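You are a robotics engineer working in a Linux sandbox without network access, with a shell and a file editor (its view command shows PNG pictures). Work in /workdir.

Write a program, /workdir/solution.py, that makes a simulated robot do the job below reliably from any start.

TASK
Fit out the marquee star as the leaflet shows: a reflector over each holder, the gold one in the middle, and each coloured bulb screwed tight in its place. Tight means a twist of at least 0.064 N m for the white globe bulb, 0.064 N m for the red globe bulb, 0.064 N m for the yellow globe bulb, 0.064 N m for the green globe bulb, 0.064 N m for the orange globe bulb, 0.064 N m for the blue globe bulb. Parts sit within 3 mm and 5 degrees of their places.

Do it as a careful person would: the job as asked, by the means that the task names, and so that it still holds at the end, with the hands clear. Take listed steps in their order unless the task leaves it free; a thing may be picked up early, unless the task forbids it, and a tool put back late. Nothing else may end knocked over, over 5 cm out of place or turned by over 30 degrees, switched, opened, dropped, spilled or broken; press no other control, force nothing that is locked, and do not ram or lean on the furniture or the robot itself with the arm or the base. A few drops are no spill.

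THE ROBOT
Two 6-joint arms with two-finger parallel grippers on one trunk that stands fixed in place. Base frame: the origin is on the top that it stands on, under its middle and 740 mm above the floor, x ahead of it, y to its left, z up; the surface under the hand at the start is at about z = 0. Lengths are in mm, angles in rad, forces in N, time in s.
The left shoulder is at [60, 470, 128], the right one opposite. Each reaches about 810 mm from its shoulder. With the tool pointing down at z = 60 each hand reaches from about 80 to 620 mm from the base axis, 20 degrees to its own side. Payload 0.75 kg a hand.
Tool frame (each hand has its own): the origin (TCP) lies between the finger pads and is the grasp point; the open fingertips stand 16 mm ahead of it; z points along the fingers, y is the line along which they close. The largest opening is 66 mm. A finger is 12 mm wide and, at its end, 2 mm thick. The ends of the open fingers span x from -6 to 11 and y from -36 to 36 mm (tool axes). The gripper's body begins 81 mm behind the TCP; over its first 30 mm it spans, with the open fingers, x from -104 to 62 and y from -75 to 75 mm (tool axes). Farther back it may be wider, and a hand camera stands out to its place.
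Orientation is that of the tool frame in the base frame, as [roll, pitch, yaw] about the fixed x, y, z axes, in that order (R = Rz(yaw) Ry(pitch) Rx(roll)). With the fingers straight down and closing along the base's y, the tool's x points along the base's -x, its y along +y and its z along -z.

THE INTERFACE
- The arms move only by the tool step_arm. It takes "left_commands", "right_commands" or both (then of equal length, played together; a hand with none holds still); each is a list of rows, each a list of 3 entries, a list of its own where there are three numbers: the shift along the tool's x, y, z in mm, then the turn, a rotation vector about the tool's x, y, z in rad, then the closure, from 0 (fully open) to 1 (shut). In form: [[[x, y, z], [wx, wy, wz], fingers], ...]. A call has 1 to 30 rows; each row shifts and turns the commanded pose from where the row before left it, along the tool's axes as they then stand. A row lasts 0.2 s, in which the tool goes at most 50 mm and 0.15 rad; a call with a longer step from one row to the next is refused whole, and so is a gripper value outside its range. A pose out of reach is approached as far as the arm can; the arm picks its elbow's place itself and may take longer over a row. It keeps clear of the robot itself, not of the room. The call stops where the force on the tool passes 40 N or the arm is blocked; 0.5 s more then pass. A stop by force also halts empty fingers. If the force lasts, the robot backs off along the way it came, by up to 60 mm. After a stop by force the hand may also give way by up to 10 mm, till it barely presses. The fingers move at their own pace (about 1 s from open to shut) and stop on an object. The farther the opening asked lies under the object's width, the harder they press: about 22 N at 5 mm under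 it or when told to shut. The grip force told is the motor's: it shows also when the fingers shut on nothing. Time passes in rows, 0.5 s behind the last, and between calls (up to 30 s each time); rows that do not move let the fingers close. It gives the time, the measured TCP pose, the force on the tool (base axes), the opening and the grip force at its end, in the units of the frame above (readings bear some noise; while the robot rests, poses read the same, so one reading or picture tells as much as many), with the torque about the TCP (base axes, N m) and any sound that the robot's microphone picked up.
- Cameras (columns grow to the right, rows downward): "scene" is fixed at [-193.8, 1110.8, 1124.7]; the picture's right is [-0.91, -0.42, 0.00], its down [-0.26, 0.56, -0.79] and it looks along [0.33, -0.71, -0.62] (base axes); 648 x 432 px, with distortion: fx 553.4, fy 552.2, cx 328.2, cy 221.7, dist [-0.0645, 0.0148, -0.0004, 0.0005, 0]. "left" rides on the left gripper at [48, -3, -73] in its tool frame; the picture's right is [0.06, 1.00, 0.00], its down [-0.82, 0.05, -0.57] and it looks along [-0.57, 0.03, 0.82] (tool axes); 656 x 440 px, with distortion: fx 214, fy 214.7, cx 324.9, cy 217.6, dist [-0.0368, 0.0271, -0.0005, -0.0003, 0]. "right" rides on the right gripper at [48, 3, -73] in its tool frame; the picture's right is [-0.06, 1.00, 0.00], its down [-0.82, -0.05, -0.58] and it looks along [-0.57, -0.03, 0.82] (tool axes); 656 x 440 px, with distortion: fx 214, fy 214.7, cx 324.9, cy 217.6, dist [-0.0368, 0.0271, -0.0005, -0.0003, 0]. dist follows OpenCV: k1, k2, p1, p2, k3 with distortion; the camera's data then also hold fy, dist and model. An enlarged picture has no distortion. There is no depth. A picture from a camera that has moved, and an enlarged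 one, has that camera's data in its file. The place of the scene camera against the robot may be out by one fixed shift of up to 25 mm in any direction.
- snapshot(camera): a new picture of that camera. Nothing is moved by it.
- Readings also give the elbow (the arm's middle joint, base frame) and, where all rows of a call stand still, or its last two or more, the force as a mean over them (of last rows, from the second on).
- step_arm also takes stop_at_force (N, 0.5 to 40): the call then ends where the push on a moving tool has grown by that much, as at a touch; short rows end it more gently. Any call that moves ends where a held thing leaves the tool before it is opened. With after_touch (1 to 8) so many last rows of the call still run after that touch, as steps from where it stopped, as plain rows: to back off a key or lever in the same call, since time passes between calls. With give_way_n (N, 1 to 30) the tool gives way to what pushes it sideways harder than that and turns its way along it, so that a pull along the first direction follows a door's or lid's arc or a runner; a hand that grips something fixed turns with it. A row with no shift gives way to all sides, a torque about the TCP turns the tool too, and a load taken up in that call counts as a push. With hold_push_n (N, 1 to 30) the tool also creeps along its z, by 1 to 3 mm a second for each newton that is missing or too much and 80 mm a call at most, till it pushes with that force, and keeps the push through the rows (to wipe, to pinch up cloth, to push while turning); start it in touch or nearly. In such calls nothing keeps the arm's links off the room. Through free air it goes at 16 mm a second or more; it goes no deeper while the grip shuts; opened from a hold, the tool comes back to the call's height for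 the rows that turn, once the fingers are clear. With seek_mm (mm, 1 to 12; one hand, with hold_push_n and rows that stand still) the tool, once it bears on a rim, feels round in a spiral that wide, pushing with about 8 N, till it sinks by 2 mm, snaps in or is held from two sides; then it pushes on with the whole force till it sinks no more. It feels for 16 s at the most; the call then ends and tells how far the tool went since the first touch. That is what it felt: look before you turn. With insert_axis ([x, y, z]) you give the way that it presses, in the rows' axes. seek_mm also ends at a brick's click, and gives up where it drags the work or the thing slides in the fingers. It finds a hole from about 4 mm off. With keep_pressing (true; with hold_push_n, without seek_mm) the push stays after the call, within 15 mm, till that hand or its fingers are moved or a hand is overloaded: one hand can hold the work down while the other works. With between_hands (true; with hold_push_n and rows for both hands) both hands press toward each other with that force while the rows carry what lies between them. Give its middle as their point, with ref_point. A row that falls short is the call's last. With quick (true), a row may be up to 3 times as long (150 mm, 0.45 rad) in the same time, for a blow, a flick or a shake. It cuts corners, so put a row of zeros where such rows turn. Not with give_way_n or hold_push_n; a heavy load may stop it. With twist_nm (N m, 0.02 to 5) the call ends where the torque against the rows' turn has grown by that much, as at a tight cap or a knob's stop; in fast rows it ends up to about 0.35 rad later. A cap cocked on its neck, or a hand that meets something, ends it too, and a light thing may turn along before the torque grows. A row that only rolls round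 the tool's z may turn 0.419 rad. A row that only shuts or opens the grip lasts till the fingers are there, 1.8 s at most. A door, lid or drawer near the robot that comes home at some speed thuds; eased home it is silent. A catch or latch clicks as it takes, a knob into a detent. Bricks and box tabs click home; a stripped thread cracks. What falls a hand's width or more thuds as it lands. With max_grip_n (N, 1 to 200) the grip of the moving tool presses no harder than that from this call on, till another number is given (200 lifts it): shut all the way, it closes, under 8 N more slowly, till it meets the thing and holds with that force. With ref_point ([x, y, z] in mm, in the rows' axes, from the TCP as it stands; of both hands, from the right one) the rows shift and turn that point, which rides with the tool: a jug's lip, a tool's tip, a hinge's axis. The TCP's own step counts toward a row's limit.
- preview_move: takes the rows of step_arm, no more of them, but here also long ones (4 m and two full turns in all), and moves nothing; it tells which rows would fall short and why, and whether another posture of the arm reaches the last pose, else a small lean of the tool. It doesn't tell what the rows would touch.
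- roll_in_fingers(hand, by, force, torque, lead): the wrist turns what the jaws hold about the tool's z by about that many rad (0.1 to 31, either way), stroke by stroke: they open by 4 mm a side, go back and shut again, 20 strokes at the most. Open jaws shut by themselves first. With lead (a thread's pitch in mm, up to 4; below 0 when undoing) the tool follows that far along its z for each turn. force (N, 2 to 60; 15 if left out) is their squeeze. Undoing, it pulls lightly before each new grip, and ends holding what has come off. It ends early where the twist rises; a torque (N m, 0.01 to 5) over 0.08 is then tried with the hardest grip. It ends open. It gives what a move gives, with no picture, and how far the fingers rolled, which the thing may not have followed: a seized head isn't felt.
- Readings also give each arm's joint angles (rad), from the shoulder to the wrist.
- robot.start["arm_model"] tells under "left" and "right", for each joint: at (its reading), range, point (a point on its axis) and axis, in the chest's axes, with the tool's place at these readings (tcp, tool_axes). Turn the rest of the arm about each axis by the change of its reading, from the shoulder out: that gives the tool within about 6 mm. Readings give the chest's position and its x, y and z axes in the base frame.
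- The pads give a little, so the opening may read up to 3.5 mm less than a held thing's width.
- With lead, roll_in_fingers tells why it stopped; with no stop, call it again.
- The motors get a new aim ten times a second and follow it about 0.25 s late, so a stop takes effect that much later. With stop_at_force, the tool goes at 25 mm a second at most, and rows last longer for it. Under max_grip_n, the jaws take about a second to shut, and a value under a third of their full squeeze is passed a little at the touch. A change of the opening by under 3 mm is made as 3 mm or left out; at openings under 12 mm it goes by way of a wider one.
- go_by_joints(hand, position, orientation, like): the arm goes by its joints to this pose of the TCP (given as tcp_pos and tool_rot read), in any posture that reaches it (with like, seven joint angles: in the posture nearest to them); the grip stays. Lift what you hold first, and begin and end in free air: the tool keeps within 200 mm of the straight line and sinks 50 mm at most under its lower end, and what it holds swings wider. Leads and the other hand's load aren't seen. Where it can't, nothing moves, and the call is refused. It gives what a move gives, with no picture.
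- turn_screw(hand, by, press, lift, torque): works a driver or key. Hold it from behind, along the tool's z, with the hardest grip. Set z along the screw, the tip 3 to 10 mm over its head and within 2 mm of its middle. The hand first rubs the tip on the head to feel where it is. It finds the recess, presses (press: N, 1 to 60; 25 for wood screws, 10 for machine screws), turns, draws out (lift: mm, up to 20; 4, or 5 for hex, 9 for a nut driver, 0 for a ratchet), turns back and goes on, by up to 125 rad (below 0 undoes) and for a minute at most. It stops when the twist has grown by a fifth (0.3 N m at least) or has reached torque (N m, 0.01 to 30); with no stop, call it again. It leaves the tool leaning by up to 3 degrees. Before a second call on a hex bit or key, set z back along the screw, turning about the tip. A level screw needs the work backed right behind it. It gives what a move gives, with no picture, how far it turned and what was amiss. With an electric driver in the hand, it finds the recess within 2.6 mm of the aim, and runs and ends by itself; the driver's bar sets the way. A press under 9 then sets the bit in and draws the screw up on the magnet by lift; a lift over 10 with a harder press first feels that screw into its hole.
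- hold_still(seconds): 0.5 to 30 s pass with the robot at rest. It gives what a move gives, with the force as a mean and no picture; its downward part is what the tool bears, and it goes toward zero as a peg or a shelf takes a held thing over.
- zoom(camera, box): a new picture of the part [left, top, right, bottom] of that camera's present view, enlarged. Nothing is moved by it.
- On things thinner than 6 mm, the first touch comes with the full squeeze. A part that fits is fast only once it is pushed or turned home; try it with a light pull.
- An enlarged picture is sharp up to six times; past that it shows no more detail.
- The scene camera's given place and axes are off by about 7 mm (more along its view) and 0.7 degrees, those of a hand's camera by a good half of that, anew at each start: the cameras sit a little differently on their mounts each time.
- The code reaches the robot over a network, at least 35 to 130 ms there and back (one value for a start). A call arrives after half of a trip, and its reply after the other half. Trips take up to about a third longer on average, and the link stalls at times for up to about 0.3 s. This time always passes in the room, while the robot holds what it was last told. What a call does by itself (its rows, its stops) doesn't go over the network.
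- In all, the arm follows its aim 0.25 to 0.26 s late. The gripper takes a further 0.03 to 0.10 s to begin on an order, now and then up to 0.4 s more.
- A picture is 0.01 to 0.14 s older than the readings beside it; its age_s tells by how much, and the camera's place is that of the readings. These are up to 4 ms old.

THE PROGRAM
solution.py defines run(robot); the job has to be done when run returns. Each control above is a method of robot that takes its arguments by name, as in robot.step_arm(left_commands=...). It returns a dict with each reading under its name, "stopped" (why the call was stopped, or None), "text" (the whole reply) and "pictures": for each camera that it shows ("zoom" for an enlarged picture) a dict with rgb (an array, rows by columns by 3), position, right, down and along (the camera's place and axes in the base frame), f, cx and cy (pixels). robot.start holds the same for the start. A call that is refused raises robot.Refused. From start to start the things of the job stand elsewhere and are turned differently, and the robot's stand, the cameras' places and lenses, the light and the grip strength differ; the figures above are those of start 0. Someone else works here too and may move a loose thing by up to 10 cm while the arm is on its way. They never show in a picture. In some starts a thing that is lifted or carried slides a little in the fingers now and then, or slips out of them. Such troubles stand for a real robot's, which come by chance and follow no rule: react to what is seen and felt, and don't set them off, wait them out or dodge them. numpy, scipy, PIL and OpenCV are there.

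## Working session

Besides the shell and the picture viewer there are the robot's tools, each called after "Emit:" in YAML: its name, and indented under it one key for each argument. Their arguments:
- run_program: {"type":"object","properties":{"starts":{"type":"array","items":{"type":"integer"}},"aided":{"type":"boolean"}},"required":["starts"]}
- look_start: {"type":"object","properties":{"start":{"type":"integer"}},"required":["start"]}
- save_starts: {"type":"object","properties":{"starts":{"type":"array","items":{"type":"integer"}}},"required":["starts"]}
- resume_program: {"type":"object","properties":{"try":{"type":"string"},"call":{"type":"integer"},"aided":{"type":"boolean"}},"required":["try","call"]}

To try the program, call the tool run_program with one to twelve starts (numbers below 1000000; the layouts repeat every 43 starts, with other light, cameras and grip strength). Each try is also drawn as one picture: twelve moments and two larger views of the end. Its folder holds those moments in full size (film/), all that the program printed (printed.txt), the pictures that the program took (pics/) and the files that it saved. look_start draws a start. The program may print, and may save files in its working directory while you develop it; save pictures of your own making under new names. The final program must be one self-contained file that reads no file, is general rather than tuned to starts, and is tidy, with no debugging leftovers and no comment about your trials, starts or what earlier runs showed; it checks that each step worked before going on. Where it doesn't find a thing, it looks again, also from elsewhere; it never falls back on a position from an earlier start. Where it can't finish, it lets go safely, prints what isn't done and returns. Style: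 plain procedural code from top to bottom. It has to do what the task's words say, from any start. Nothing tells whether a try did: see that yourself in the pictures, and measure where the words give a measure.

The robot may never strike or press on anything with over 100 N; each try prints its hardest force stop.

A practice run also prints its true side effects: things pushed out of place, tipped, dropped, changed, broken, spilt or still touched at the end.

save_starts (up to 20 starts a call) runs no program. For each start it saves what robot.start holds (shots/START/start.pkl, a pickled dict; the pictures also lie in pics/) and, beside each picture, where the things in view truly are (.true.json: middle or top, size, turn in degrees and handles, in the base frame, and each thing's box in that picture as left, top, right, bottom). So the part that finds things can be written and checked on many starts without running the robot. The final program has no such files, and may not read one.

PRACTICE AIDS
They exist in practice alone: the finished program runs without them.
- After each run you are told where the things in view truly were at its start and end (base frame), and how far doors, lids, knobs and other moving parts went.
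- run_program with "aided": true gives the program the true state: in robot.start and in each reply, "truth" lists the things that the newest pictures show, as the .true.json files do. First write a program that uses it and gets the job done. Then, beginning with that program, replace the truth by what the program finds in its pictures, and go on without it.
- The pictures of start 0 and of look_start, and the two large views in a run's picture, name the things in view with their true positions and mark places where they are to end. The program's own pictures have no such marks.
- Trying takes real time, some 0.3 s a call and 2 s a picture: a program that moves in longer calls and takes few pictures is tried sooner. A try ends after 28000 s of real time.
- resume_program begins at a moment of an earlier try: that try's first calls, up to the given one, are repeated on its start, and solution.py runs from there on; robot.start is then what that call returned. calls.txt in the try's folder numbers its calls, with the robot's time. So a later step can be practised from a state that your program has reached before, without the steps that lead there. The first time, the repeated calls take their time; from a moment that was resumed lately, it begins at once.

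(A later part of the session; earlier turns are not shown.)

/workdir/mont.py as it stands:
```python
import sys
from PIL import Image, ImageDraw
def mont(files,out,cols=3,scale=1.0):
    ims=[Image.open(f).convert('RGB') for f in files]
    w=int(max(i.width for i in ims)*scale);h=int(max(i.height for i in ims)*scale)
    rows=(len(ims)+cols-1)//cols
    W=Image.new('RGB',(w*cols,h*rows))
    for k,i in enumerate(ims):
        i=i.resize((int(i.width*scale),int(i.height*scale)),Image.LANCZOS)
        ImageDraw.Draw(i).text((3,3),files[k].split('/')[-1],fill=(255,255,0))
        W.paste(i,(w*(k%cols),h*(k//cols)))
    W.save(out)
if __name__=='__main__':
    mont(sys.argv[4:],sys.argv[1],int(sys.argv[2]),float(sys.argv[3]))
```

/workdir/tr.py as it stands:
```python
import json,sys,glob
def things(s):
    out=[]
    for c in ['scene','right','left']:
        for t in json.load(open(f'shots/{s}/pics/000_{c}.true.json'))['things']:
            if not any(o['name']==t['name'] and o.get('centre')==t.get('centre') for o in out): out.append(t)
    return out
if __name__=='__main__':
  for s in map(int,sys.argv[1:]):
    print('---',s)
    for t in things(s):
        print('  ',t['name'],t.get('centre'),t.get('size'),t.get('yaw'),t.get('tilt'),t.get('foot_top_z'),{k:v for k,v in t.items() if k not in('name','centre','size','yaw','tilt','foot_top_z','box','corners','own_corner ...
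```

```bash
cd /workdir; ls; ls dev runs; cat dev/base.py; cat dev/kin0.py
```

```text
all.pkl
all2.pkl
dev
leaf.py
mont.py
pics
runs
shots
solution.py
start0
t1.py
t10.py
t2.py
t3.py
t4.py
t5.py
t6.py
t7.py
t8.py
t9.py
tr.py
tr2.py
dev:
base.py
cal.py
kin0.py

runs:
002_start1
004_start2
005_start0
006_start2
006_start8
007_start8
008_start1
008_start3
008_start4
008_start5
import numpy as np, pickle, time
from scipy.spatial.transform import Rotation as Rot
np.set_printoptions(precision=2,suppress=True,linewidth=200)
def pose(r,h):
    return np.array(r[h+'_tcp_pos'],float),Rot.from_euler('xyz',r[h+'_tool_rot']).as_matrix()
DOWN=np.diag([-1.,1,-1])
def orient(yaw=0,tilt=0):
    return Rot.from_euler('z',yaw,degrees=True).as_matrix()@Rot.from_euler('y',-tilt,degrees=True).as_matrix()@DOWN
def rows_to(p0,R0,p1,R1,g,step=25,ang=0.12):
    w=Rot.from_matrix(R0.T@R1).as_rotvec()
    n=int(max(1,np.ceil(np.linalg.norm(p1-p0)/step),np.ceil(np.linalg.norm(w)/ang)))
    rows=[];R=R0
    for i in range(n):
        rows.append([(R.T@((p1-p0)/n)).tolist(),(w/n).tolist(),g]);R=R@Rot.from_rotvec(w/n).as_matrix()
    return rows
CMD={}
LOG=[]
GRIP={'left':0,'right':0}
def go(robot,h,p,R,g=None,step=30,ang=0.14,**kw):
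    if h not in CMD: CMD[h]=pose(robot.start,h)
    if g is not None: GRIP[h]=g
    p=np.array(p,float)
    rows=rows_to(*CMD[h],p,R,GRIP[h],step,ang)
    for i in range(0,len(rows),30):
        r=robot.step_arm(**{h+'_commands':rows[i:i+30]},**kw)
    CMD[h]=(p,R)
    if r['stopped']: print('STOP',r['stopped'])
    LOG.append(('go',h,p,R,{k:v for k,v in r.items() if k!='pictures'}))
    return r
def shot(robot,cam,box=None,tag=''):
    r=robot.snapshot(camera=cam) if box is None else robot.zoom(camera=cam,box=box)
    LOG.append(('pic',cam,box,tag,r))
    return r
def dump(robot):
    pickle.dump((robot.start,LOG),open('log.pkl','wb'))
def jump(robot,h,p,R):
    r=robot.go_by_joints(hand=h,position=list(map(float,p)),orientation=Rot.from_matrix(R).as_euler('xyz').tolist())
    CMD[h]=(np.array(p,float),R)
    LOG.append(('jump',h,p,R,{k:v for k,v in r.items() if k!='pictures'}))
    return r
def zoom_at(robot,cam,P,half,last):
    p=last['pictures'][cam];d=np.array(P)-p['position'];z=d@p['along']
    u=p['f']*(d@p['right'])/z+p['cx'];v=p['f']*(d@p['down'])/z+p['cy']
    return shot(robot,cam,[int(max(0,u-half*1.5)),int(max(0,v-half)),int(min(648,u+half*1.5)),int(min(432,v+half))])
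OUT=open('out.txt','w')
def say(*a): print(*a,file=OUT,flush=True)
def rot(axis,a):
    c,s=np.cos(a),np.sin(a)
    return np.array([[[1,0,0],[0,c,-s],[0,s,c]],[[c,0,s],[0,1,0],[-s,0,c]],[[c,-s,0],[s,c,0],[0,0,1]]][axis],float)
L1,L2,L3,EO=305.87,300.,199.8,np.radians(11.22)
MM=np.array([[0,0,1],[0,1,0],[-1,0,0.]])
def SH(h): return np.array([60,470 if h=='left' else -470,127.8])
def fk(h,q):
    A=rot(2,q[0]);F=A@rot(1,q[1]+q[2]-np.pi/2);R=F@rot(0,q[3])@rot(1,q[4])@rot(0,q[5])@MM
    e=SH(h)+L1*(A@rot(1,q[1]+EO))[:,2];w=e+L2*F[:,0]
    return w+L3*R[:,2],R
def ik(h,p,R):
    w=p-L3*R[:,2]-SH(h);r=np.hypot(w[0],w[1]);d=np.linalg.norm(w)
    b=np.arccos(np.clip((d*d-L1*L1-L2*L2)/(2*L1*L2),-1,1))
    q0=np.arctan2(w[1],w[0]);q1=np.arctan2(r,w[2])-np.arctan2(L2*np.sin(b),L1+L2*np.cos(b))-EO;q2=b+EO
    W=(rot(2,q0)@rot(1,q1+q2-np.pi/2)).T@R@MM.T
    return np.array([q0,q1,q2,np.arctan2(W[1,0],-W[2,0]),np.arccos(W[0,0]),np.arctan2(W[0,1],W[0,2])])
```

```bash
cd /workdir; cat dev/cal.py; cat dev/t5.py 2>/dev/null || cat t5.py; cat solution.py
```

```text
import pickle,numpy as np,cv2,sys,glob
from scipy.spatial.transform import Rotation as Rot
from scipy.optimize import least_squares
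from scipy import ndimage as ni
np.set_printoptions(precision=2,suppress=True,linewidth=200)
def cam_of(p):
    R=np.stack([p['right'],p['down'],p['along']],1);U,_,V=np.linalg.svd(R)
    return dict(R=U@V,t=np.array(p['position'],float),fx=p['f'],fy=p.get('fy',p['f']),cx=p['cx'],cy=p['cy'],k=np.array(p.get('dist',np.zeros(5))),rgb=p['rgb'])
def proj(c,P,R=None,t=None):
    R=c['R'] if R is None else R;t=c['t'] if t is None else t
    d=(P-t)@R;z=np.maximum(d[...,2],1e-3);x=d[...,0]/z;y=d[...,1]/z;r2=np.minimum(x*x+y*y,9);k=c['k'];s=1+k[0]*r2+k[1]*r2*r2
    return np.stack([c['fx']*(x*s+2*k[2]*x*y+k[3]*(r2+2*x*x))+c['cx'],c['fy']*(y*s+k[2]*(r2+2*y*y)+2*k[3]*x*y)+c['cy']],-1)
def samp(img,uv):
    uv=uv.astype(np.float32);sh=uv.shape[:-1]
    if img.ndim==2: return ni.map_coordinates(img,[uv[...,1].ravel(),uv[...,0].ravel()],order=1,mode='nearest').reshape(sh)
    return np.stack([samp(img[...,i],uv) for i in range(img.shape[2])],-1)
def pics(run):
    s,L=pickle.load(open(run+'/log.pkl','rb'));out=[]
    for i,e in enumerate(L):
        if e[0]=='pic':
            r=e[4];c=cam_of(list(r['pictures'].values())[0]);c['hand']=e[1];c['r']=r;c['zoom']=e[2]
            c['last']=[x for x in L[:i] if x[0]!='pic' and x[1]==e[1]][-1:] ;out.append(c)
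    return s,out
def star_poly(c0,Rt,Rn,z,yaw=0):
    a=np.radians(np.arange(10)*36)+yaw;r=np.where(np.arange(10)%2==0,Rt,Rn)
    return np.stack([c0[0]+r*np.cos(a),c0[1]+r*np.sin(a),np.full(10,z)],1)
def draw(im,c,P,col,R=None,t=None,s=1):
    R_=c['R'] if R is None else R;t_=c['t'] if t is None else t
    P=P[((P-t_)@R_)[:,2]>5]
    for u in proj(c,P,R,t):
        if abs(u).max()<3000: cv2.circle(im,(int((u[0]+.5)*s*16-8),int((u[1]+.5)*s*16-8)),8,col,-1,cv2.LINE_AA,4)
def dense(V,n=12,m=0.0):
    f=np.linspace(m,1-m,n)[None,:,None];return (V[:,None]*(1-f)+np.roll(V,-1,0)[:,None]*f).reshape(-1,3)
def grid(ims,cols,out,scale=1):
    h=max(i.shape[0] for i in ims);w=max(i.shape[1] for i in ims);rows=-(-len(ims)//cols)
    W=np.zeros((h*rows,w*cols,3),np.uint8)
    for k,i in enumerate(ims): W[h*(k//cols):h*(k//cols)+i.shape[0],w*(k%cols):w*(k%cols)+i.shape[1]]=i
    cv2.imwrite(out,cv2.resize(W,None,fx=scale,fy=scale,interpolation=cv2.INTER_AREA)[...,::-1])
def rays(c,uv):
    x0=(uv[...,0]-c['cx'])/c['fx'];y0=(uv[...,1]-c['cy'])/c['fy'];k=c['k'];x=x0.copy();y=y0.copy()
    if np.any(k):
      for i in range(25):
        r2=x*x+y*y;s=1+k[0]*r2+k[1]*r2*r2
        x,y=(x+(x0-2*k[2]*x*y-k[3]*(r2+2*x*x))/s)/2,(y+(y0-k[2]*(r2+2*y*y)-2*k[3]*x*y)/s)/2
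    d=np.stack([x,y,np.ones_like(x)],-1);return d/np.linalg.norm(d,axis=-1,keepdims=True)
def edgels(g,thr,sig=0.9):
    g=g.astype(np.float32)
    gx=ni.gaussian_filter(g,sig,order=(0,1));gy=ni.gaussian_filter(g,sig,order=(1,0));m=np.hypot(gx,gy)
    v,u=np.nonzero(m[3:-3,3:-3]>thr);v+=3;u+=3
    n=np.stack([gx[v,u],gy[v,u]],1)/m[v,u,None];uv=np.stack([u,v],1).astype(float)
    a=samp(m,uv-n);b=m[v,u];c=samp(m,uv+n);ok=(b>a)&(b>=c)
    uv=uv[ok]+n[ok]*(0.5*(a-c)/(a-2*b+c-1e-6))[ok,None]
    return uv,n[ok]
def hit(o,d,z):
    return o[:2]+d[:,:2]*((z-o[2])/np.minimum(d[:,2],-0.02))[:,None]
def star_d(o,d,G):
    c=np.array(G['c']);Rt,Rn=G['Rt'],G['Rn']
    q=hit(o,d,G['zf'])-c;q2=hit(o,d,G['zr'])-c
    e=np.array([Rn*np.cos(np.pi/5)-Rt,Rn*np.sin(np.pi/5)]);L=np.linalg.norm(e);e/=L
    out=[]
    for p in(q,q2):
        r=np.hypot(*p.T);a=np.abs((np.arctan2(p[:,1],p[:,0])+np.pi/5)%(2*np.pi/5)-np.pi/5)
        x=r*np.cos(a)-Rt;y=r*np.sin(a)
        s=x*e[0]+y*e[1];n=x*e[1]-y*e[0]
        out.append(np.sign(n)*np.hypot(n,s-np.clip(s,0,L)))
    return np.maximum(*out)
def cyl_d(o,d,C,r,z0,z1):
    a=hit(o,d,z0)[:,None];b=hit(o,d,z1)[:,None];e=b-a
    s=np.clip(((C-a)*e).sum(-1)/((e*e).sum(-1)+1e-9),0,1)
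    return np.linalg.norm(a+s[...,None]*e-C,axis=-1).min(1)-r
def holders(G):
    a=np.radians(np.arange(5)*72);return np.vstack([np.stack([np.cos(a),np.sin(a)],1)*G['Rh'],[0,0]])+G['c']
def hold_d(o,d,G): return cyl_d(o,d,holders(G),G['rh'],G['zf'],G['zt'])
def mat_d(o,d,G):
    q=np.abs(hit(o,d,11.)-G['bc'])-G['bh'];return q.max(1)
def feats(c):
    im=c['rgb'].astype(np.float32);w=2.0 if c['fx']<300 else 3.5
    uv,n=edgels(im[...,1],9 if c['fx']<300 else 6)
    hi=samp(im,uv+w*n*1.2)+1;lo=samp(im,uv-w*n)+1
    white=(hi.min(1)>0.55*hi.max(1))&(hi[:,1]>80)
    red=(lo[:,0]>1.6*lo[:,1])&(lo[:,1]<1.6*lo[:,2])&(lo[:,0]>35)
    black=(lo.max(1)<55)&(lo[:,0]<1.35*lo[:,1])
    F=[(uv[m],n[m],f) for m,f in((white&red,star_d),(white&black,hold_d))]
    uv,n=edgels(im[...,0],9 if c['fx']<300 else 6)
    hi=samp(im,uv+w*n*.8)+1;lo=samp(im,uv-w*n)+1
    m=(hi[:,0]>1.45*hi[:,2])&(hi[:,0]<1.6*hi[:,1])&(lo[:,0]<1.2*lo[:,2])&(lo[:,1]>30)
    F.append((uv[m],n[m],mat_d))
    return [dict(uv=uv,r0=rays(c,uv),r1=rays(c,uv+n),f=f) for uv,n,f in F]
def moved(c,x):
    return Rot.from_rotvec(np.radians(x[3:6])).as_matrix()@c['R'],c['t']+x[:3]
def rack_d(o,d,G):
    a=hit(o,d,11.);b=hit(o,d,G['rz']);out=[]
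    for y in(-262,-367):
        C=np.array([374,y]);h=np.array([G['rl'],G['rw']])
        out.append(np.maximum(np.minimum(a,b)-C-h,C-h-np.maximum(a,b)).max(1))
    return np.min(out,0)
def hole_d(o,d,G):
    C=np.array([[x,y] for x in(279,374,469) for y in(-262,-367)])
    return np.linalg.norm(hit(o,d,G['rz'])[:,None]-C,axis=-1).min(1)-G['hr']
def feats2(c):
    F=feats(c);F.append(dict(F[2],f=rack_d))
    im=c['rgb'].astype(np.float32);w=2.0 if c['fx']<300 else 3.5
    uv,n=edgels(im[...,0],7 if c['fx']<300 else 5)
    hi=samp(im,uv+w*n)+1;lo=samp(im,uv-w*n)+1
    m=(hi[:,0]>1.45*hi[:,2])&(hi[:,0]<1.6*hi[:,1])&(lo[:,0]<.75*hi[:,0])
    F.append(dict(uv=uv[m],r0=rays(c,uv[m]),r1=rays(c,uv[m]+n[m]),f=hole_d));return F
sys=__import__('sys');sys.path.insert(0,'dev')
from cal import *
def mount(st,h):
    c=cam_of(st['pictures'][h]);R=Rot.from_euler('xyz',st[h+'_tool_rot']).as_matrix()
    return R.T@c['R'],R.T@(c['t']-st[h+'_tcp_pos'])
S=[pickle.load(open(f'shots/{s}/start.pkl','rb')) for s in range(30)]
for s in range(0,0):
  for h in ('right',):
    R,t=mount(S[s],h);p=S[s]['pictures'][h];print(s,h,t,Rot.from_matrix(R).as_euler('xyz',degrees=True),p['f'],p['cx'],p['cy'],p['dist']*100,p['rgb'].shape,S[s]['pictures']['scene']['f'],S[s]['pictures']['scene']['rgb'].shape)
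print(set((s['pictures'][h]['rgb'].shape,round(s['pictures'][h]['f']/10)) for s in S for h in('left','right')))
print(np.std([mount(s,'left')[1] for s in S],0),np.std([mount(s,'right')[1] for s in S],0))
for s in (0,6): print(S[s]['arm_model']['right']['point'][1],S[s]['chest position'])
st,P=pics('runs/007_start8');Rm,tm=mount(st,'right')
# model: per finger, points: tip+ , tip-, far point of top edge, far point of lower edge  (y for opening 66)
def segs(M,w):
    out=[]
    for s in(1,-1):
        Q=M.copy();Q[:,1]=s*(Q[:,1]-(66-w)/2);out+=[(Q[0],Q[2]),(Q[0],Q[1]),(Q[1],Q[3])]
    return out
def measure(c,g,R,t,M,w,L):
    obs=[]
    for k,(a,b) in enumerate(segs(M,w)):
        f=np.linspace(.25,.75,5) if k%3==1 else np.linspace(.08,1,14)
        X=a+(b-a)*f[:,None];u=proj(c,X,R,t);d=proj(c,X+(b-a)*.01,R,t)-u;d/=np.linalg.norm(d,axis=1,keepdims=True);n=np.stack([-d[:,1],d[:,0]],1)
        n*=np.sign(((u-proj(c,np.array([0,(w/2+1)*(1 if k<3 else -1),5.]),R,t))*n).sum(1))[:,None]
        o=np.arange(-L,L+.01,.25);pr=ni.gaussian_filter1d(samp(g,u[:,None]+o[None,:,None]*n[:,None]),3,order=1,axis=1)
        i=pr[:,1:-1].argmax(1)+1;j=np.arange(len(i));A,B,C=pr[j,i-1],pr[j,i],pr[j,i+1]
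        off=o[i]+.25*np.clip(.5*(A-C)/(A-2*B+C-1e-9),-1,1)
        for q in np.nonzero(B>1.2)[0]: obs.append((k,f[q],u[q]+n[q]*off[q],n[q]))
    return obs
def resid(c,R,t,M,w,obs):
    sg=segs(M,w);X=np.array([sg[k][0]+(sg[k][1]-sg[k][0])*f for k,f,_,_ in obs])
    return ((proj(c,X,R,t)-np.array([o[2] for o in obs]))*np.array([o[3] for o in obs])).sum(1)
M=np.array([[10,33.5,20],[0.5,33,21],[18,43,-6],[-8,34,-30.]])
W=[49.9,37.9,19.9,None,66]
C=[(c,w) for c,w in zip(P[-5:],W) if w]
c=dict(P[-1]);c['rgb']=np.max([c['rgb'] for c in pics('runs/006_start8')[1] if c['hand']=='right' and not c['zoom']],0);C.append((c,66))
def mv(x): return Rot.from_rotvec(np.radians(x[3:6])).as_matrix()@Rm,tm+x[:3]
x=np.array([0,2.7,0,0,0,0.])
for L in (8,6,4,2.5,2.5):
    O=[measure(c,c['rgb'].astype(np.float32).mean(2),*mv(x),M,w,L) for c,w in C]
    M0=M.copy()
    def res(v):
        m=v[6:].reshape(4,3)
        return np.concatenate([resid(c,*mv(v[:6]),m,w,o)/(L/10) for (c,w),o in zip(C,O)]+[v[:3]/.3*[1,.01,1],v[3:6]/.1*[.1,1,.1],(m[2:,2]-M0[2:,2])*10,(m-M0).ravel()/5])
    o=least_squares(res,np.r_[x,M.ravel()],loss='cauchy');x=o.x[:6];M=o.x[6:].reshape(4,3);print(L,x,M.ravel(),np.median(np.abs(o.fun))*L/10,[len(a) for a in O])
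ims=[]
for (c,w),o in zip(C,O):
    im=cv2.resize(np.clip(c['rgb']*1.5,0,255).astype(np.uint8),None,fx=2,fy=2)
    for a,b in segs(M,w): draw(im,c,a+(b-a)*np.linspace(0,1,12)[:,None],(255,0,0),*mv(x),s=2)
    for q in o: cv2.circle(im,(int(q[2][0]*2+1),int(q[2][1]*2+1)),1,(0,255,0))
    ims.append(im[300:620,380:940])
grid(ims,3,'pics/m.png')
X=[]
for s in S:
  for h in('left','right'):
    Rm,tm=mount(s,h);c=cam_of(s['pictures'][h]);x=np.zeros(6)
    g=ni.gaussian_filter(np.log(c['rgb'].astype(np.float32).mean(2)+15),1.5)
    Xs=np.array([a+(b-a)*f for k,(a,b) in enumerate(segs(M,66)) for f in np.linspace(.1,.9,8)]);ins=np.sign(Xs[:,1:2])*[0,34,0]+[4,0,5]
    D=np.stack(np.meshgrid(*[np.arange(-10,10.1,1)]*3),-1).reshape(-1,1,3)
    u=proj(c,Xs-D,Rm,tm);n=u-proj(c,ins-D,Rm,tm);d=proj(c,Xs+np.repeat([b-a for a,b in segs(M,66)],8,0)*.01-D,Rm,tm)-u;d=d[...,::-1]*[-1,1];d/=np.linalg.norm(d,axis=-1,keepdims=True);n=d*np.sign((d*n).sum(-1))[...,None]
    x[:3]=D[np.clip(samp(g,u+2*n)-samp(g,u-2*n),-.3,.4).sum(1).argmax(),0]
    for L in (4,2.5,2):
        ob=measure(c,c['rgb'].astype(np.float32).mean(2),*mv(x),M,66,L)
        o=least_squares(lambda v:np.r_[resid(c,*mv(v),M,66,ob)/(L/10),v[:3]/5,v[3:]/.4],x,loss='cauchy');x=o.x
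    X.append(np.r_[x,np.median(np.abs(o.fun))*L/10,len(ob)])
X=np.array(X);print(X[:10]);print(np.median(X[0::2],0),np.median(X[1::2],0),X.mean(0),X.std(0))
import numpy as np, pickle, time
from scipy.spatial.transform import Rotation as Rot
np.set_printoptions(precision=2,suppress=True,linewidth=200)
def pose(r,h):
    return np.array(r[h+'_tcp_pos'],float),Rot.from_euler('xyz',r[h+'_tool_rot']).as_matrix()
DOWN=np.diag([-1.,1,-1])
def orient(yaw=0,tilt=0):
    return Rot.from_euler('z',yaw,degrees=True).as_matrix()@Rot.from_euler('y',-tilt,degrees=True).as_matrix()@DOWN
def rows_to(p0,R0,p1,R1,g,step=25,ang=0.12):
    w=Rot.from_matrix(R0.T@R1).as_rotvec()
    n=int(max(1,np.ceil(np.linalg.norm(p1-p0)/step),np.ceil(np.linalg.norm(w)/ang)))
    rows=[];R=R0
    for i in range(n):
        rows.append([(R.T@((p1-p0)/n)).tolist(),(w/n).tolist(),g]);R=R@Rot.from_rotvec(w/n).as_matrix()
    return rows
CMD={}
LOG=[]
GRIP={'left':0,'right':0}
def go(robot,h,p,R,g=None,step=30,ang=0.14,**kw):
    if h not in CMD: CMD[h]=pose(robot.start,h)
    if g is not None: GRIP[h]=g
    p=np.array(p,float)
    rows=rows_to(*CMD[h],p,R,GRIP[h],step,ang)
    for i in range(0,len(rows),30):
        r=robot.step_arm(**{h+'_commands':rows[i:i+30]},**kw)
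    CMD[h]=(p,R)
    if r['stopped']: print('STOP',r['stopped'])
    LOG.append(('go',h,p,R,{k:v for k,v in r.items() if k!='pictures'}))
    return r
def shot(robot,cam,box=None,tag=''):
    r=robot.snapshot(camera=cam) if box is None else robot.zoom(camera=cam,box=box)
    LOG.append(('pic',cam,box,tag,r))
    return r
def dump(robot):
    pickle.dump((robot.start,LOG),open('log.pkl','wb'))
def jump(robot,h,p,R):
    r=robot.go_by_joints(hand=h,position=list(map(float,p)),orientation=Rot.from_matrix(R).as_euler('xyz').tolist())
    CMD[h]=(np.array(p,float),R)
    LOG.append(('jump',h,p,R,{k:v for k,v in r.items() if k!='pictures'}))
    return r
def zoom_at(robot,cam,P,half,last):
    p=last['pictures'][cam];d=np.array(P)-p['position'];z=d@p['along']
    u=p['f']*(d@p['right'])/z+p['cx'];v=p['f']*(d@p['down'])/z+p['cy']
    return shot(robot,cam,[int(max(0,u-half*1.5)),int(max(0,v-half)),int(min(648,u+half*1.5)),int(min(432,v+half))])
OUT=open('out.txt','w')
def say(*a): print(*a,file=OUT,flush=True)
def rot(axis,a):
    c,s=np.cos(a),np.sin(a)
    return np.array([[[1,0,0],[0,c,-s],[0,s,c]],[[c,0,s],[0,1,0],[-s,0,c]],[[c,-s,0],[s,c,0],[0,0,1]]][axis],float)
L1,L2,L3,EO=305.87,300.,199.8,np.radians(11.22)
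MM=np.array([[0,0,1],[0,1,0],[-1,0,0.]])
def SH(h): return np.array([60,470 if h=='left' else -470,127.8])
def fk(h,q):
    A=rot(2,q[0]);F=A@rot(1,q[1]+q[2]-np.pi/2);R=F@rot(0,q[3])@rot(1,q[4])@rot(0,q[5])@MM
    e=SH(h)+L1*(A@rot(1,q[1]+EO))[:,2];w=e+L2*F[:,0]
    return w+L3*R[:,2],R
def ik(h,p,R):
    w=p-L3*R[:,2]-SH(h);r=np.hypot(w[0],w[1]);d=np.linalg.norm(w)
    b=np.arccos(np.clip((d*d-L1*L1-L2*L2)/(2*L1*L2),-1,1))
    q0=np.arctan2(w[1],w[0]);q1=np.arctan2(r,w[2])-np.arctan2(L2*np.sin(b),L1+L2*np.cos(b))-EO;q2=b+EO
    W=(rot(2,q0)@rot(1,q1+q2-np.pi/2)).T@R@MM.T
    return np.array([q0,q1,q2,np.arctan2(W[1,0],-W[2,0]),np.arccos(W[0,0]),np.arctan2(W[0,1],W[0,2])])
def run(robot):
    rng=np.random.default_rng(0);D=[]
    C={h:pose(robot.start,h) for h in('left','right')}
    for k,(p,y,tl) in enumerate([([400,-130,150],45,0),([300,-300,130],30,-10),([400,-110,130],45,40)]):
        T={'right':(np.array(p,float),orient(y,tl)),'left':(np.array(p,float)*[1,-1,1],orient(-y,tl))}
        U0={h:ik(h,*T[h]) for h in T};off=np.zeros(6)
        for i in range(22):
            if i: off=np.clip(off+rng.normal(size=6)*rng.choice([.004,.012,.025])*[.6,1.3,.8,1,1,1],-.04,.04)
            N={h:fk(h,U0[h]+off) for h in T}
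            rows={h:rows_to(*C[h],*N[h],0,30,.12) for h in T};n=max(map(len,rows.values()))
            r=robot.step_arm(**{h+'_commands':rows[h]+[[[0,0,0],[0,0,0],0]]*(n-len(rows[h])+(i==0)) for h in T});C=N
            r2=robot.hold_still(seconds=0.7) if i%3==0 else r
            for h in T: D.append((h,k,U0[h]+off,ik(h,*pose(r,h)),ik(h,*pose(r2,h)),r[h+'_ft_force'],r[h+'_torque'],r[h+'_joint angles']))
    pickle.dump(D,open('id.pkl','wb'))
```

View /workdir/start0/pics/000_scene.png

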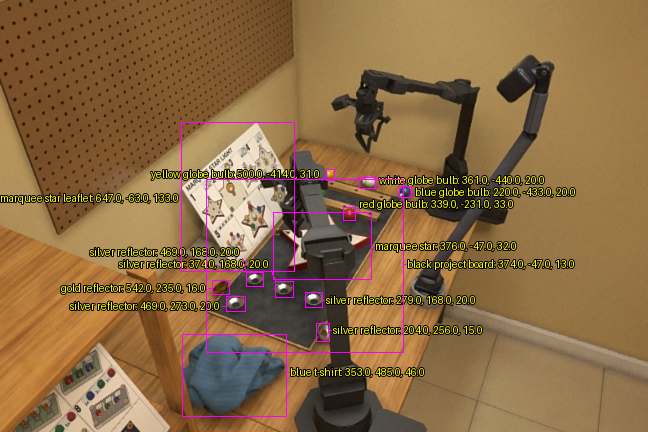

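```bash
cd /workdir; cat t8.py; cat t2.py; cat tr2.py; ls shots/0 shots/0/pics; ls runs/007_start8 runs/007_start8/pics
```

```text
exec(open('t7.py').read().split("for run in")[0])
def data(run,h):
    st,P=pics(run);m=st['arm_model'][h];D=[];prev=np.array(m['at'])
    _,L=pickle.load(open(run+'/log.pkl','rb'));Q=[prev]+[np.array(e[4][h+'_joint angles']) for e in L if e[0]!='pic' and e[1]==h]
    for c in C:
        if c['run']!=run or c['hand']!=h: continue
        q=np.array(c['last'][0][4][h+'_joint angles']);i=[k for k,x in enumerate(Q) if np.allclose(x,q)][0]
        D.append((q,np.sign(q-Q[i-1]),moved(c,c['x']),c['i']))
    return m,D
J=[0,1,3,4,5,6]
def tau(m,q):
    p,R,ax,pt=fk(m,q);coms=[(pt[1]+pt[2])/2,(pt[2]+pt[4])/2,p-R[:,2]*120-R[:,0]*10];ms=[.8,.9,1.0];first=[1,2,5]
    return np.array([sum(ax[j]@np.cross(c-pt[j],[0,0,-9.81e-3*w]) for c,w,f in zip(coms,ms,first) if j<=f) for j in range(6)])
for run in ['runs/006_start8','runs/006_start2']:
  for h in('left','right'):
    m,D=data(run,h);D=[d for d in D if d[0][3]>.45]
    Rm=Rot.from_euler('xyz',[-35.12,0,90+(3.4 if h=='right' else -3.4)],degrees=True).as_matrix();tm=np.array([48,3 if h=='right' else -3,-73.])
    T=[tau(m,d[0]) for d in D]
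    for name,w in [('off',(1e3,1e3,1e3)),('comp',(.3,1e3,1e3)),('back',(.3,1,1e3)),('sign',(.3,1e3,1))]:
        def res(v):
            out=[]
            for (q,s,(Rc,tc),i),t in zip(D,T):
                q=q.copy();q[J]+=np.radians(v[:6]+v[12:18]*t+v[18:24]*s[J]+v[24:30]*np.tanh(t/.05));p,R,_,_=fk(m,q)
                Rp=R@Rot.from_rotvec(np.radians(v[9:12])).as_matrix()@Rm;tp=p+R@(tm+v[6:9])
                dR=Rot.from_matrix(Rc@Rp.T);e=tc+dR.apply(p-tp)-p
                out.append(np.r_[e,np.degrees(dR.as_rotvec())*3])
            return np.r_[np.ravel(out),v[:6]/5,v[6:9]/6,v[9:12]/.5,v[12:18]*w[0],v[18:24]*w[1],v[24:30]*w[2]]
        o=least_squares(res,np.zeros(30));r=o.fun[:len(D)*6].reshape(-1,6)/[1,1,1,3,3,3]
        print(run[5:],h,name,len(D),'rms',r.std(0),'off',o.x[:6],'mnt',o.x[6:12],'\n      ',{'off':'','comp':o.x[12:18],'back':(o.x[12:18],o.x[18:24]),'sign':(o.x[12:18],o.x[24:])}[name])
sys=__import__('sys');sys.path.insert(0,'dev')
from cal import *
G=dict(c=np.array([352.,-47]),Rt=141,Rn=65,zf=35,zr=38,Rh=82,rh=9.5,zt=52,bc=np.array([374,-47.]),bh=np.array([156,366.]))
def fit(c,G,x0,scales,use):
    x=x0.copy();F=c['F']
    for sc in scales:
        R,t=moved(c,x);sel=[]
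        for f in [F[i] for i in use]:
            d=f['f'](t,f['r0']@R.T,G);g=np.abs(f['f'](t,f['r1']@R.T,G)-d)
            rng=(t[2]-35)/np.maximum(-(f['r0']@R.T)[:,2],.02)/c['fx']
            g=np.maximum(g,rng*.7) if sc<3 else rng
            m=(np.abs(d/g)<sc*4)&((f['r0']@R.T)[:,2]<-.15);sel.append((f,m,g))
        def res(x):
            R,t=moved(c,x)
            return np.concatenate([f['f'](t,f['r0'][m]@R.T,G)/g[m]/sc for f,m,g in sel]+[x[:3]/30,x[3:]/5])
        o=least_squares(res,x,loss='cauchy',x_scale=[3,3,3,1,1,1],max_nfev=15);x=o.x
    return x,sel,sum(m.sum() for f,m,g in sel)
if __name__=='__main__':
  ALL=[]
  for run in ['runs/006_start8','runs/006_start2','runs/007_start8']:
    s,P=pics(run)
    for i,c in enumerate(P):
        if c['hand']=='scene' or c['zoom'] or (run[5:8]=='007' and i not in(8,13)): continue
        c['F']=feats(c);best=None
        for x0 in ([0,0,0,0,0,0],[0,30,0,0,0,0],[0,-30,0,0,0,0],[25,0,0,0,0,0],[-25,0,0,0,0,0]):
            x,sel,n=fit(c,G,np.array(x0,float),[15,6,3],[0])
            if best is None or n>best[0]: best=n,x
        x,sel,n=fit(c,G,best[1],[4,2,1],[0,1,2]);c['x']=x;c['run']=run
        print(run[5:],i,c['hand'],x,[m.sum() for f,m,g in sel]);ALL.append(c)
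  pickle.dump(ALL,open('all.pkl','wb'))
  ims=[]
  for c in ALL[:28:3][:9]:
    im=c['rgb'].copy();R,t=moved(c,c['x'])
    for f,col in zip(c['F'],[(255,255,0),(0,255,255),(255,0,255)]):
        for u in f['uv']: im[int(u[1]+.5),int(u[0]+.5)]=col
    draw(im,c,dense(star_poly(G['c'],G['Rt'],G['Rn'],36),10),(0,255,0),R,t)
    ims.append(im)
  grid(ims,3,'pics/m.png')
from tr import *
import sys
for s in map(int,sys.argv[1:]):
    T=things(s)
    print('---',s, [ (t['name'][8:],t['centre'],t.get('yaw')) for t in T if t['name'].startswith('marquee')], [(t['name'],t['centre']) for t in T if not any(k in t['name'] for k in ['marquee','bulb','reflector','board'])])
    print('   R',' '.join('%s(%d,%d,%d|t%d)'%(t['name'][0],*t['centre'],t['tilt']) for t in T if 'reflector' in t['name']))
    print('   B',' '.join('%s(%d,%d,%d|t%d)'%(t['name'][0],*t['centre'],t['tilt']) for t in T if 'bulb' in t['name']))
shots/0:
pics
start.pkl

shots/0/pics:
000_left.json
000_left.png
000_left.true.json
000_right.json
000_right.png
000_right.true.json
000_scene.json
000_scene.png
000_scene.true.json
runs/007_start8:
calls.txt
film
film.png
log.pkl
out.txt
pics
printed.txt
solution.py

runs/007_start8/pics:
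000_left.json
000_left.png
000_right.json
000_right.png
000_scene.json
000_scene.png
002_right.json
002_right.png
003_zoom.json
003_zoom.png
005_right.json
005_right.png
006_zoom.json
006_zoom.png
009_right.json
009_right.png
010_zoom.json
010_zoom.png
012_right.json
012_right.png
013_zoom.json
013_zoom.png
015_right.json
015_right.png
018_left.json
018_left.png
019_zoom.json
019_zoom.png
021_left.json
021_left.png
022_zoom.json
022_zoom.png
025_left.json
025_left.png
028_left.json
028_left.png
029_zoom.json
029_zoom.png
032_zoom.json
032_zoom.png
034_right.json
034_right.png
036_right.json
036_right.png
038_right.json
038_right.png
040_right.json
040_right.png
043_right.json
043_right.png
```

```bash
cd /workdir; python3 mont.py pics/m.png 2 1 runs/007_start8/pics/002_right.png runs/007_start8/pics/003_zoom.png runs/007_start8/pics/009_right.png runs/007_start8/pics/010_zoom.png runs/007_start8/pics/018_left.png runs/007_start8/pics/019_zoom.png; python3 tr2.py $(seq 0 29) | grep -v '^---'
```

```text
   R g(542,235,16|t34) s(469,273,20|t0) s(279,168,20|t0) s(374,168,20|t0) s(469,168,20|t0) s(204,256,15|t29)
   B w(361,-440,20|t90) r(339,-231,33|t100) y(500,-414,31|t90) g(469,-262,42|t0) o(529,-345,31|t90) b(220,-433,20|t90)
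   R g(374,273,20|t0) s(469,273,20|t0) s(307,157,20|t0) s(374,168,20|t0) s(469,168,20|t0) s(279,273,20|t0)
   B w(245,-454,20|t90) r(374,-262,42|t0) y(489,-481,17|t64) g(445,-215,31|t90) o(279,-262,42|t0) b(401,-462,20|t90)
   R g(374,273,20|t0) s(469,273,20|t0) s(279,168,20|t0) s(374,168,20|t0) s(469,168,20|t0) s(204,250,15|t29)
   B w(378,-310,31|t90) r(374,-262,42|t0) y(525,-354,30|t90) g(469,-262,42|t0) o(279,-262,42|t0) b(308,-453,20|t90)
   R g(374,273,20|t0) s(543,288,16|t32) s(279,168,20|t0) s(374,168,20|t0) s(469,168,20|t0) s(279,273,20|t0)
   B w(357,-323,31|t90) r(374,-262,42|t0) y(496,-565,16|t64) g(469,-262,42|t0) o(279,-262,42|t0) b(396,-447,20|t90)
   R g(374,273,20|t0) s(469,273,20|t0) s(211,329,15|t25) s(374,168,20|t0) s(469,168,20|t0) s(279,273,20|t0)
   B w(315,-489,16|t64) r(359,-218,28|t64) y(521,-388,30|t90) g(511,-262,33|t99) o(279,-262,42|t0) b(271,-535,17|t64)
   R g(374,273,20|t0) s(540,308,17|t43) s(216,268,20|t0) s(374,168,20|t0) s(469,168,20|t0) s(279,273,20|t0)
   B w(438,-442,20|t90) r(360,-201,35|t129) y(512,-300,31|t90) g(469,-262,42|t0) o(279,-262,42|t0) b(277,-464,20|t90)
   R g(324,273,20|t0) s(419,273,20|t0) s(229,168,20|t0) s(324,168,20|t0) s(419,168,20|t0) s(155,303,15|t30)
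   B w(255,-451,19|t90) r(324,-262,42|t0) y(456,-401,30|t90) g(482,-155,31|t101) o(235,-190,35|t129) b(207,-461,20|t90)
   R g(539,325,15|t26) s(469,273,20|t0) s(204,256,15|t29) s(347,156,20|t0) s(469,168,20|t0) s(279,273,20|t0)
   B w(374,-367,42|t0) r(374,-262,42|t0) g(469,-262,42|t0) o(279,-262,42|t0) b(324,-453,20|t90)
   R g(374,273,20|t0) s(469,273,20|t0) s(279,168,20|t0) s(355,146,20|t0) s(469,168,20|t0) s(279,273,20|t0)
   B w(407,-445,20|t90) r(374,-262,42|t0) y(500,-413,28|t64) g(469,-262,42|t0) o(279,-262,42|t0) b(306,-452,20|t90)
   R g(374,273,20|t0) s(545,233,15|t27) s(202,250,15|t27) s(401,140,20|t0) s(469,168,20|t0) s(279,273,20|t0)
   B w(216,-477,20|t90) r(374,-262,42|t0) y(511,-405,31|t90) g(469,-262,42|t0) o(279,-262,42|t0) b(279,-367,42|t0)
   R g(374,273,20|t0) s(469,273,20|t0) s(279,168,20|t0) s(374,168,20|t0) s(469,168,20|t0) s(279,273,20|t0)
   B w(389,-305,31|t90) r(354,-208,31|t90) y(500,-401,30|t90) g(447,-196,35|t129) o(279,-262,42|t0) b(409,-447,20|t90)
   R g(374,273,20|t0) s(469,273,20|t0) s(279,168,20|t0) s(394,148,20|t0) s(469,168,20|t0) s(279,273,20|t0)
   B w(381,-439,20|t90) r(374,-262,42|t0) y(591,-366,24|t129) g(524,-250,30|t90) o(279,-262,42|t0) b(279,-367,42|t0)
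   R g(374,273,20|t0) s(469,273,20|t0) s(204,269,15|t29) s(374,168,20|t0) s(469,168,20|t0) s(279,273,20|t0)
   B w(436,-442,20|t90) r(374,-262,42|t0) y(518,-378,31|t90) g(469,-262,42|t0) o(311,-215,30|t90) b(296,-461,20|t90)
   R g(374,273,20|t0) s(544,286,15|t29) s(279,168,20|t0) s(374,168,20|t0) s(469,168,20|t0) s(279,273,20|t0)
   B w(407,-447,20|t90) r(374,-262,42|t0) y(511,-333,30|t90) g(469,-262,42|t0) o(309,-221,30|t90) b(275,-449,20|t90)
   R g(203,304,15|t27) s(542,254,16|t34) s(290,147,20|t0) s(379,155,20|t0) s(469,168,20|t0) s(279,273,20|t0)
   B w(374,-367,42|t0) r(374,-262,42|t0) y(527,-402,31|t90) g(534,-212,31|t103) o(279,-262,42|t0) b(365,-462,20|t90)
   R g(545,246,15|t27) s(469,273,20|t0) s(306,144,20|t0) s(374,168,20|t0) s(469,168,20|t0) s(203,305,15|t27)
   B w(374,-367,42|t0) r(374,-262,42|t0) y(511,-395,31|t92) g(469,-262,42|t0) o(279,-262,42|t0) b(288,-463,20|t90)
   R g(374,273,20|t0) s(469,273,20|t0) s(279,168,20|t0) s(374,168,20|t0) s(469,168,20|t0) s(279,273,20|t0)
   B w(357,-304,31|t90) r(395,-225,30|t90) y(517,-367,31|t92) g(523,-254,30|t90) o(274,-229,31|t92) b(199,-452,20|t90)
   R g(374,273,20|t0) s(469,273,20|t0) s(279,168,20|t0) s(374,168,20|t0) s(495,154,20|t0) s(279,273,20|t0)
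   B w(374,-367,42|t0) r(374,-262,42|t0) y(469,-367,42|t0) g(469,-262,42|t0) o(279,-262,42|t0) b(409,-439,19|t90)
   R g(374,273,20|t0) s(469,273,20|t0) s(279,168,20|t0) s(374,168,20|t0) s(440,152,20|t0) s(279,273,20|t0)
   B w(290,-451,20|t90) r(374,-262,42|t0) y(518,-363,31|t92) g(469,-262,42|t0) o(279,-262,42|t0) b(366,-451,20|t90)
   R g(374,273,20|t0) s(469,273,20|t0) s(279,168,20|t0) s(374,168,20|t0) s(469,168,20|t0) s(279,273,20|t0)
   B w(445,-446,20|t90) r(406,-231,32|t98) y(469,-367,42|t0) g(469,-262,42|t0) o(279,-262,42|t0) b(266,-437,20|t90)
   R g(374,273,20|t0) s(544,278,15|t29) s(279,168,20|t0) s(374,168,20|t0) s(469,148,20|t0) s(206,289,16|t34)
   B w(394,-457,20|t90) r(374,-262,42|t0) y(527,-390,30|t90) g(394,-219,27|t64) o(279,-262,42|t0) b(276,-462,20|t90)
   R g(206,261,16|t34) s(469,273,20|t0) s(279,168,20|t0) s(374,168,20|t0) s(469,168,20|t0) s(279,273,20|t0)
   B w(249,-457,16|t64) r(374,-262,42|t0) y(520,-394,35|t129) g(460,-210,35|t129) o(279,-262,42|t0) b(325,-455,20|t90)
   R g(374,273,20|t0) s(469,273,20|t0) s(279,168,20|t0) s(374,168,20|t0) s(472,139,20|t0) s(279,273,20|t0)
   B w(374,-367,42|t0) r(335,-226,31|t90) y(521,-352,31|t90) g(468,-225,30|t90) o(279,-262,42|t0) b(256,-447,20|t90)
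   R g(374,273,20|t0) s(469,273,20|t0) s(290,149,20|t0) s(374,168,20|t0) s(469,168,20|t0) s(279,273,20|t0)
   B w(436,-541,17|t64) r(374,-262,42|t0) y(575,-348,16|t64) g(456,-190,35|t129) o(514,-299,30|t90) b(282,-437,20|t90)
   R g(374,273,20|t0) s(469,273,20|t0) s(279,168,20|t0) s(374,168,20|t0) s(469,168,20|t0) s(544,286,15|t29)
   B w(385,-436,20|t90) r(374,-262,42|t0) y(494,-403,31|t92) g(469,-262,42|t0) o(295,-227,31|t91) b(248,-449,20|t90)
   R g(542,248,16|t35) s(469,273,20|t0) s(279,168,20|t0) s(374,168,20|t0) s(469,168,20|t0) s(279,273,20|t0)
   B w(374,-367,42|t0) r(351,-208,31|t90) y(490,-315,31|t90) g(490,-228,27|t64) o(279,-262,42|t0) b(444,-445,20|t90)
   R g(374,273,20|t0) s(544,260,15|t31) s(280,153,20|t0) s(374,168,20|t0) s(469,168,20|t0) s(279,273,20|t0)
   B w(214,-444,20|t90) r(377,-218,35|t129) y(515,-340,30|t90) g(461,-208,31|t90) o(279,-262,42|t0) b(382,-605,20|t90)
   R g(374,273,20|t0) s(469,273,20|t0) s(279,168,20|t0) s(374,168,20|t0) s(490,147,20|t0) s(279,273,20|t0)
   B w(239,-452,20|t90) r(358,-222,30|t90) y(519,-337,31|t90) g(473,-220,35|t129) o(279,-262,42|t0) b(431,-454,20|t90)
   R g(542,281,16|t35) s(469,273,20|t0) s(279,168,20|t0) s(374,168,20|t0) s(469,168,20|t0) s(279,273,20|t0)
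   B w(374,-367,42|t0) r(374,-262,42|t0) y(514,-401,31|t90) g(469,-262,42|t0) o(279,-262,42|t0) b(357,-463,20|t90)
   R g(533,227,20|t0) s(469,273,20|t0) s(279,168,20|t0) s(374,168,20|t0) s(469,168,20|t0) s(209,332,14|t24)
   B w(223,-434,20|t90) r(374,-262,42|t0) y(469,-367,42|t0) g(469,-262,42|t0) o(561,-418,17|t64) b(279,-367,42|t0)
```

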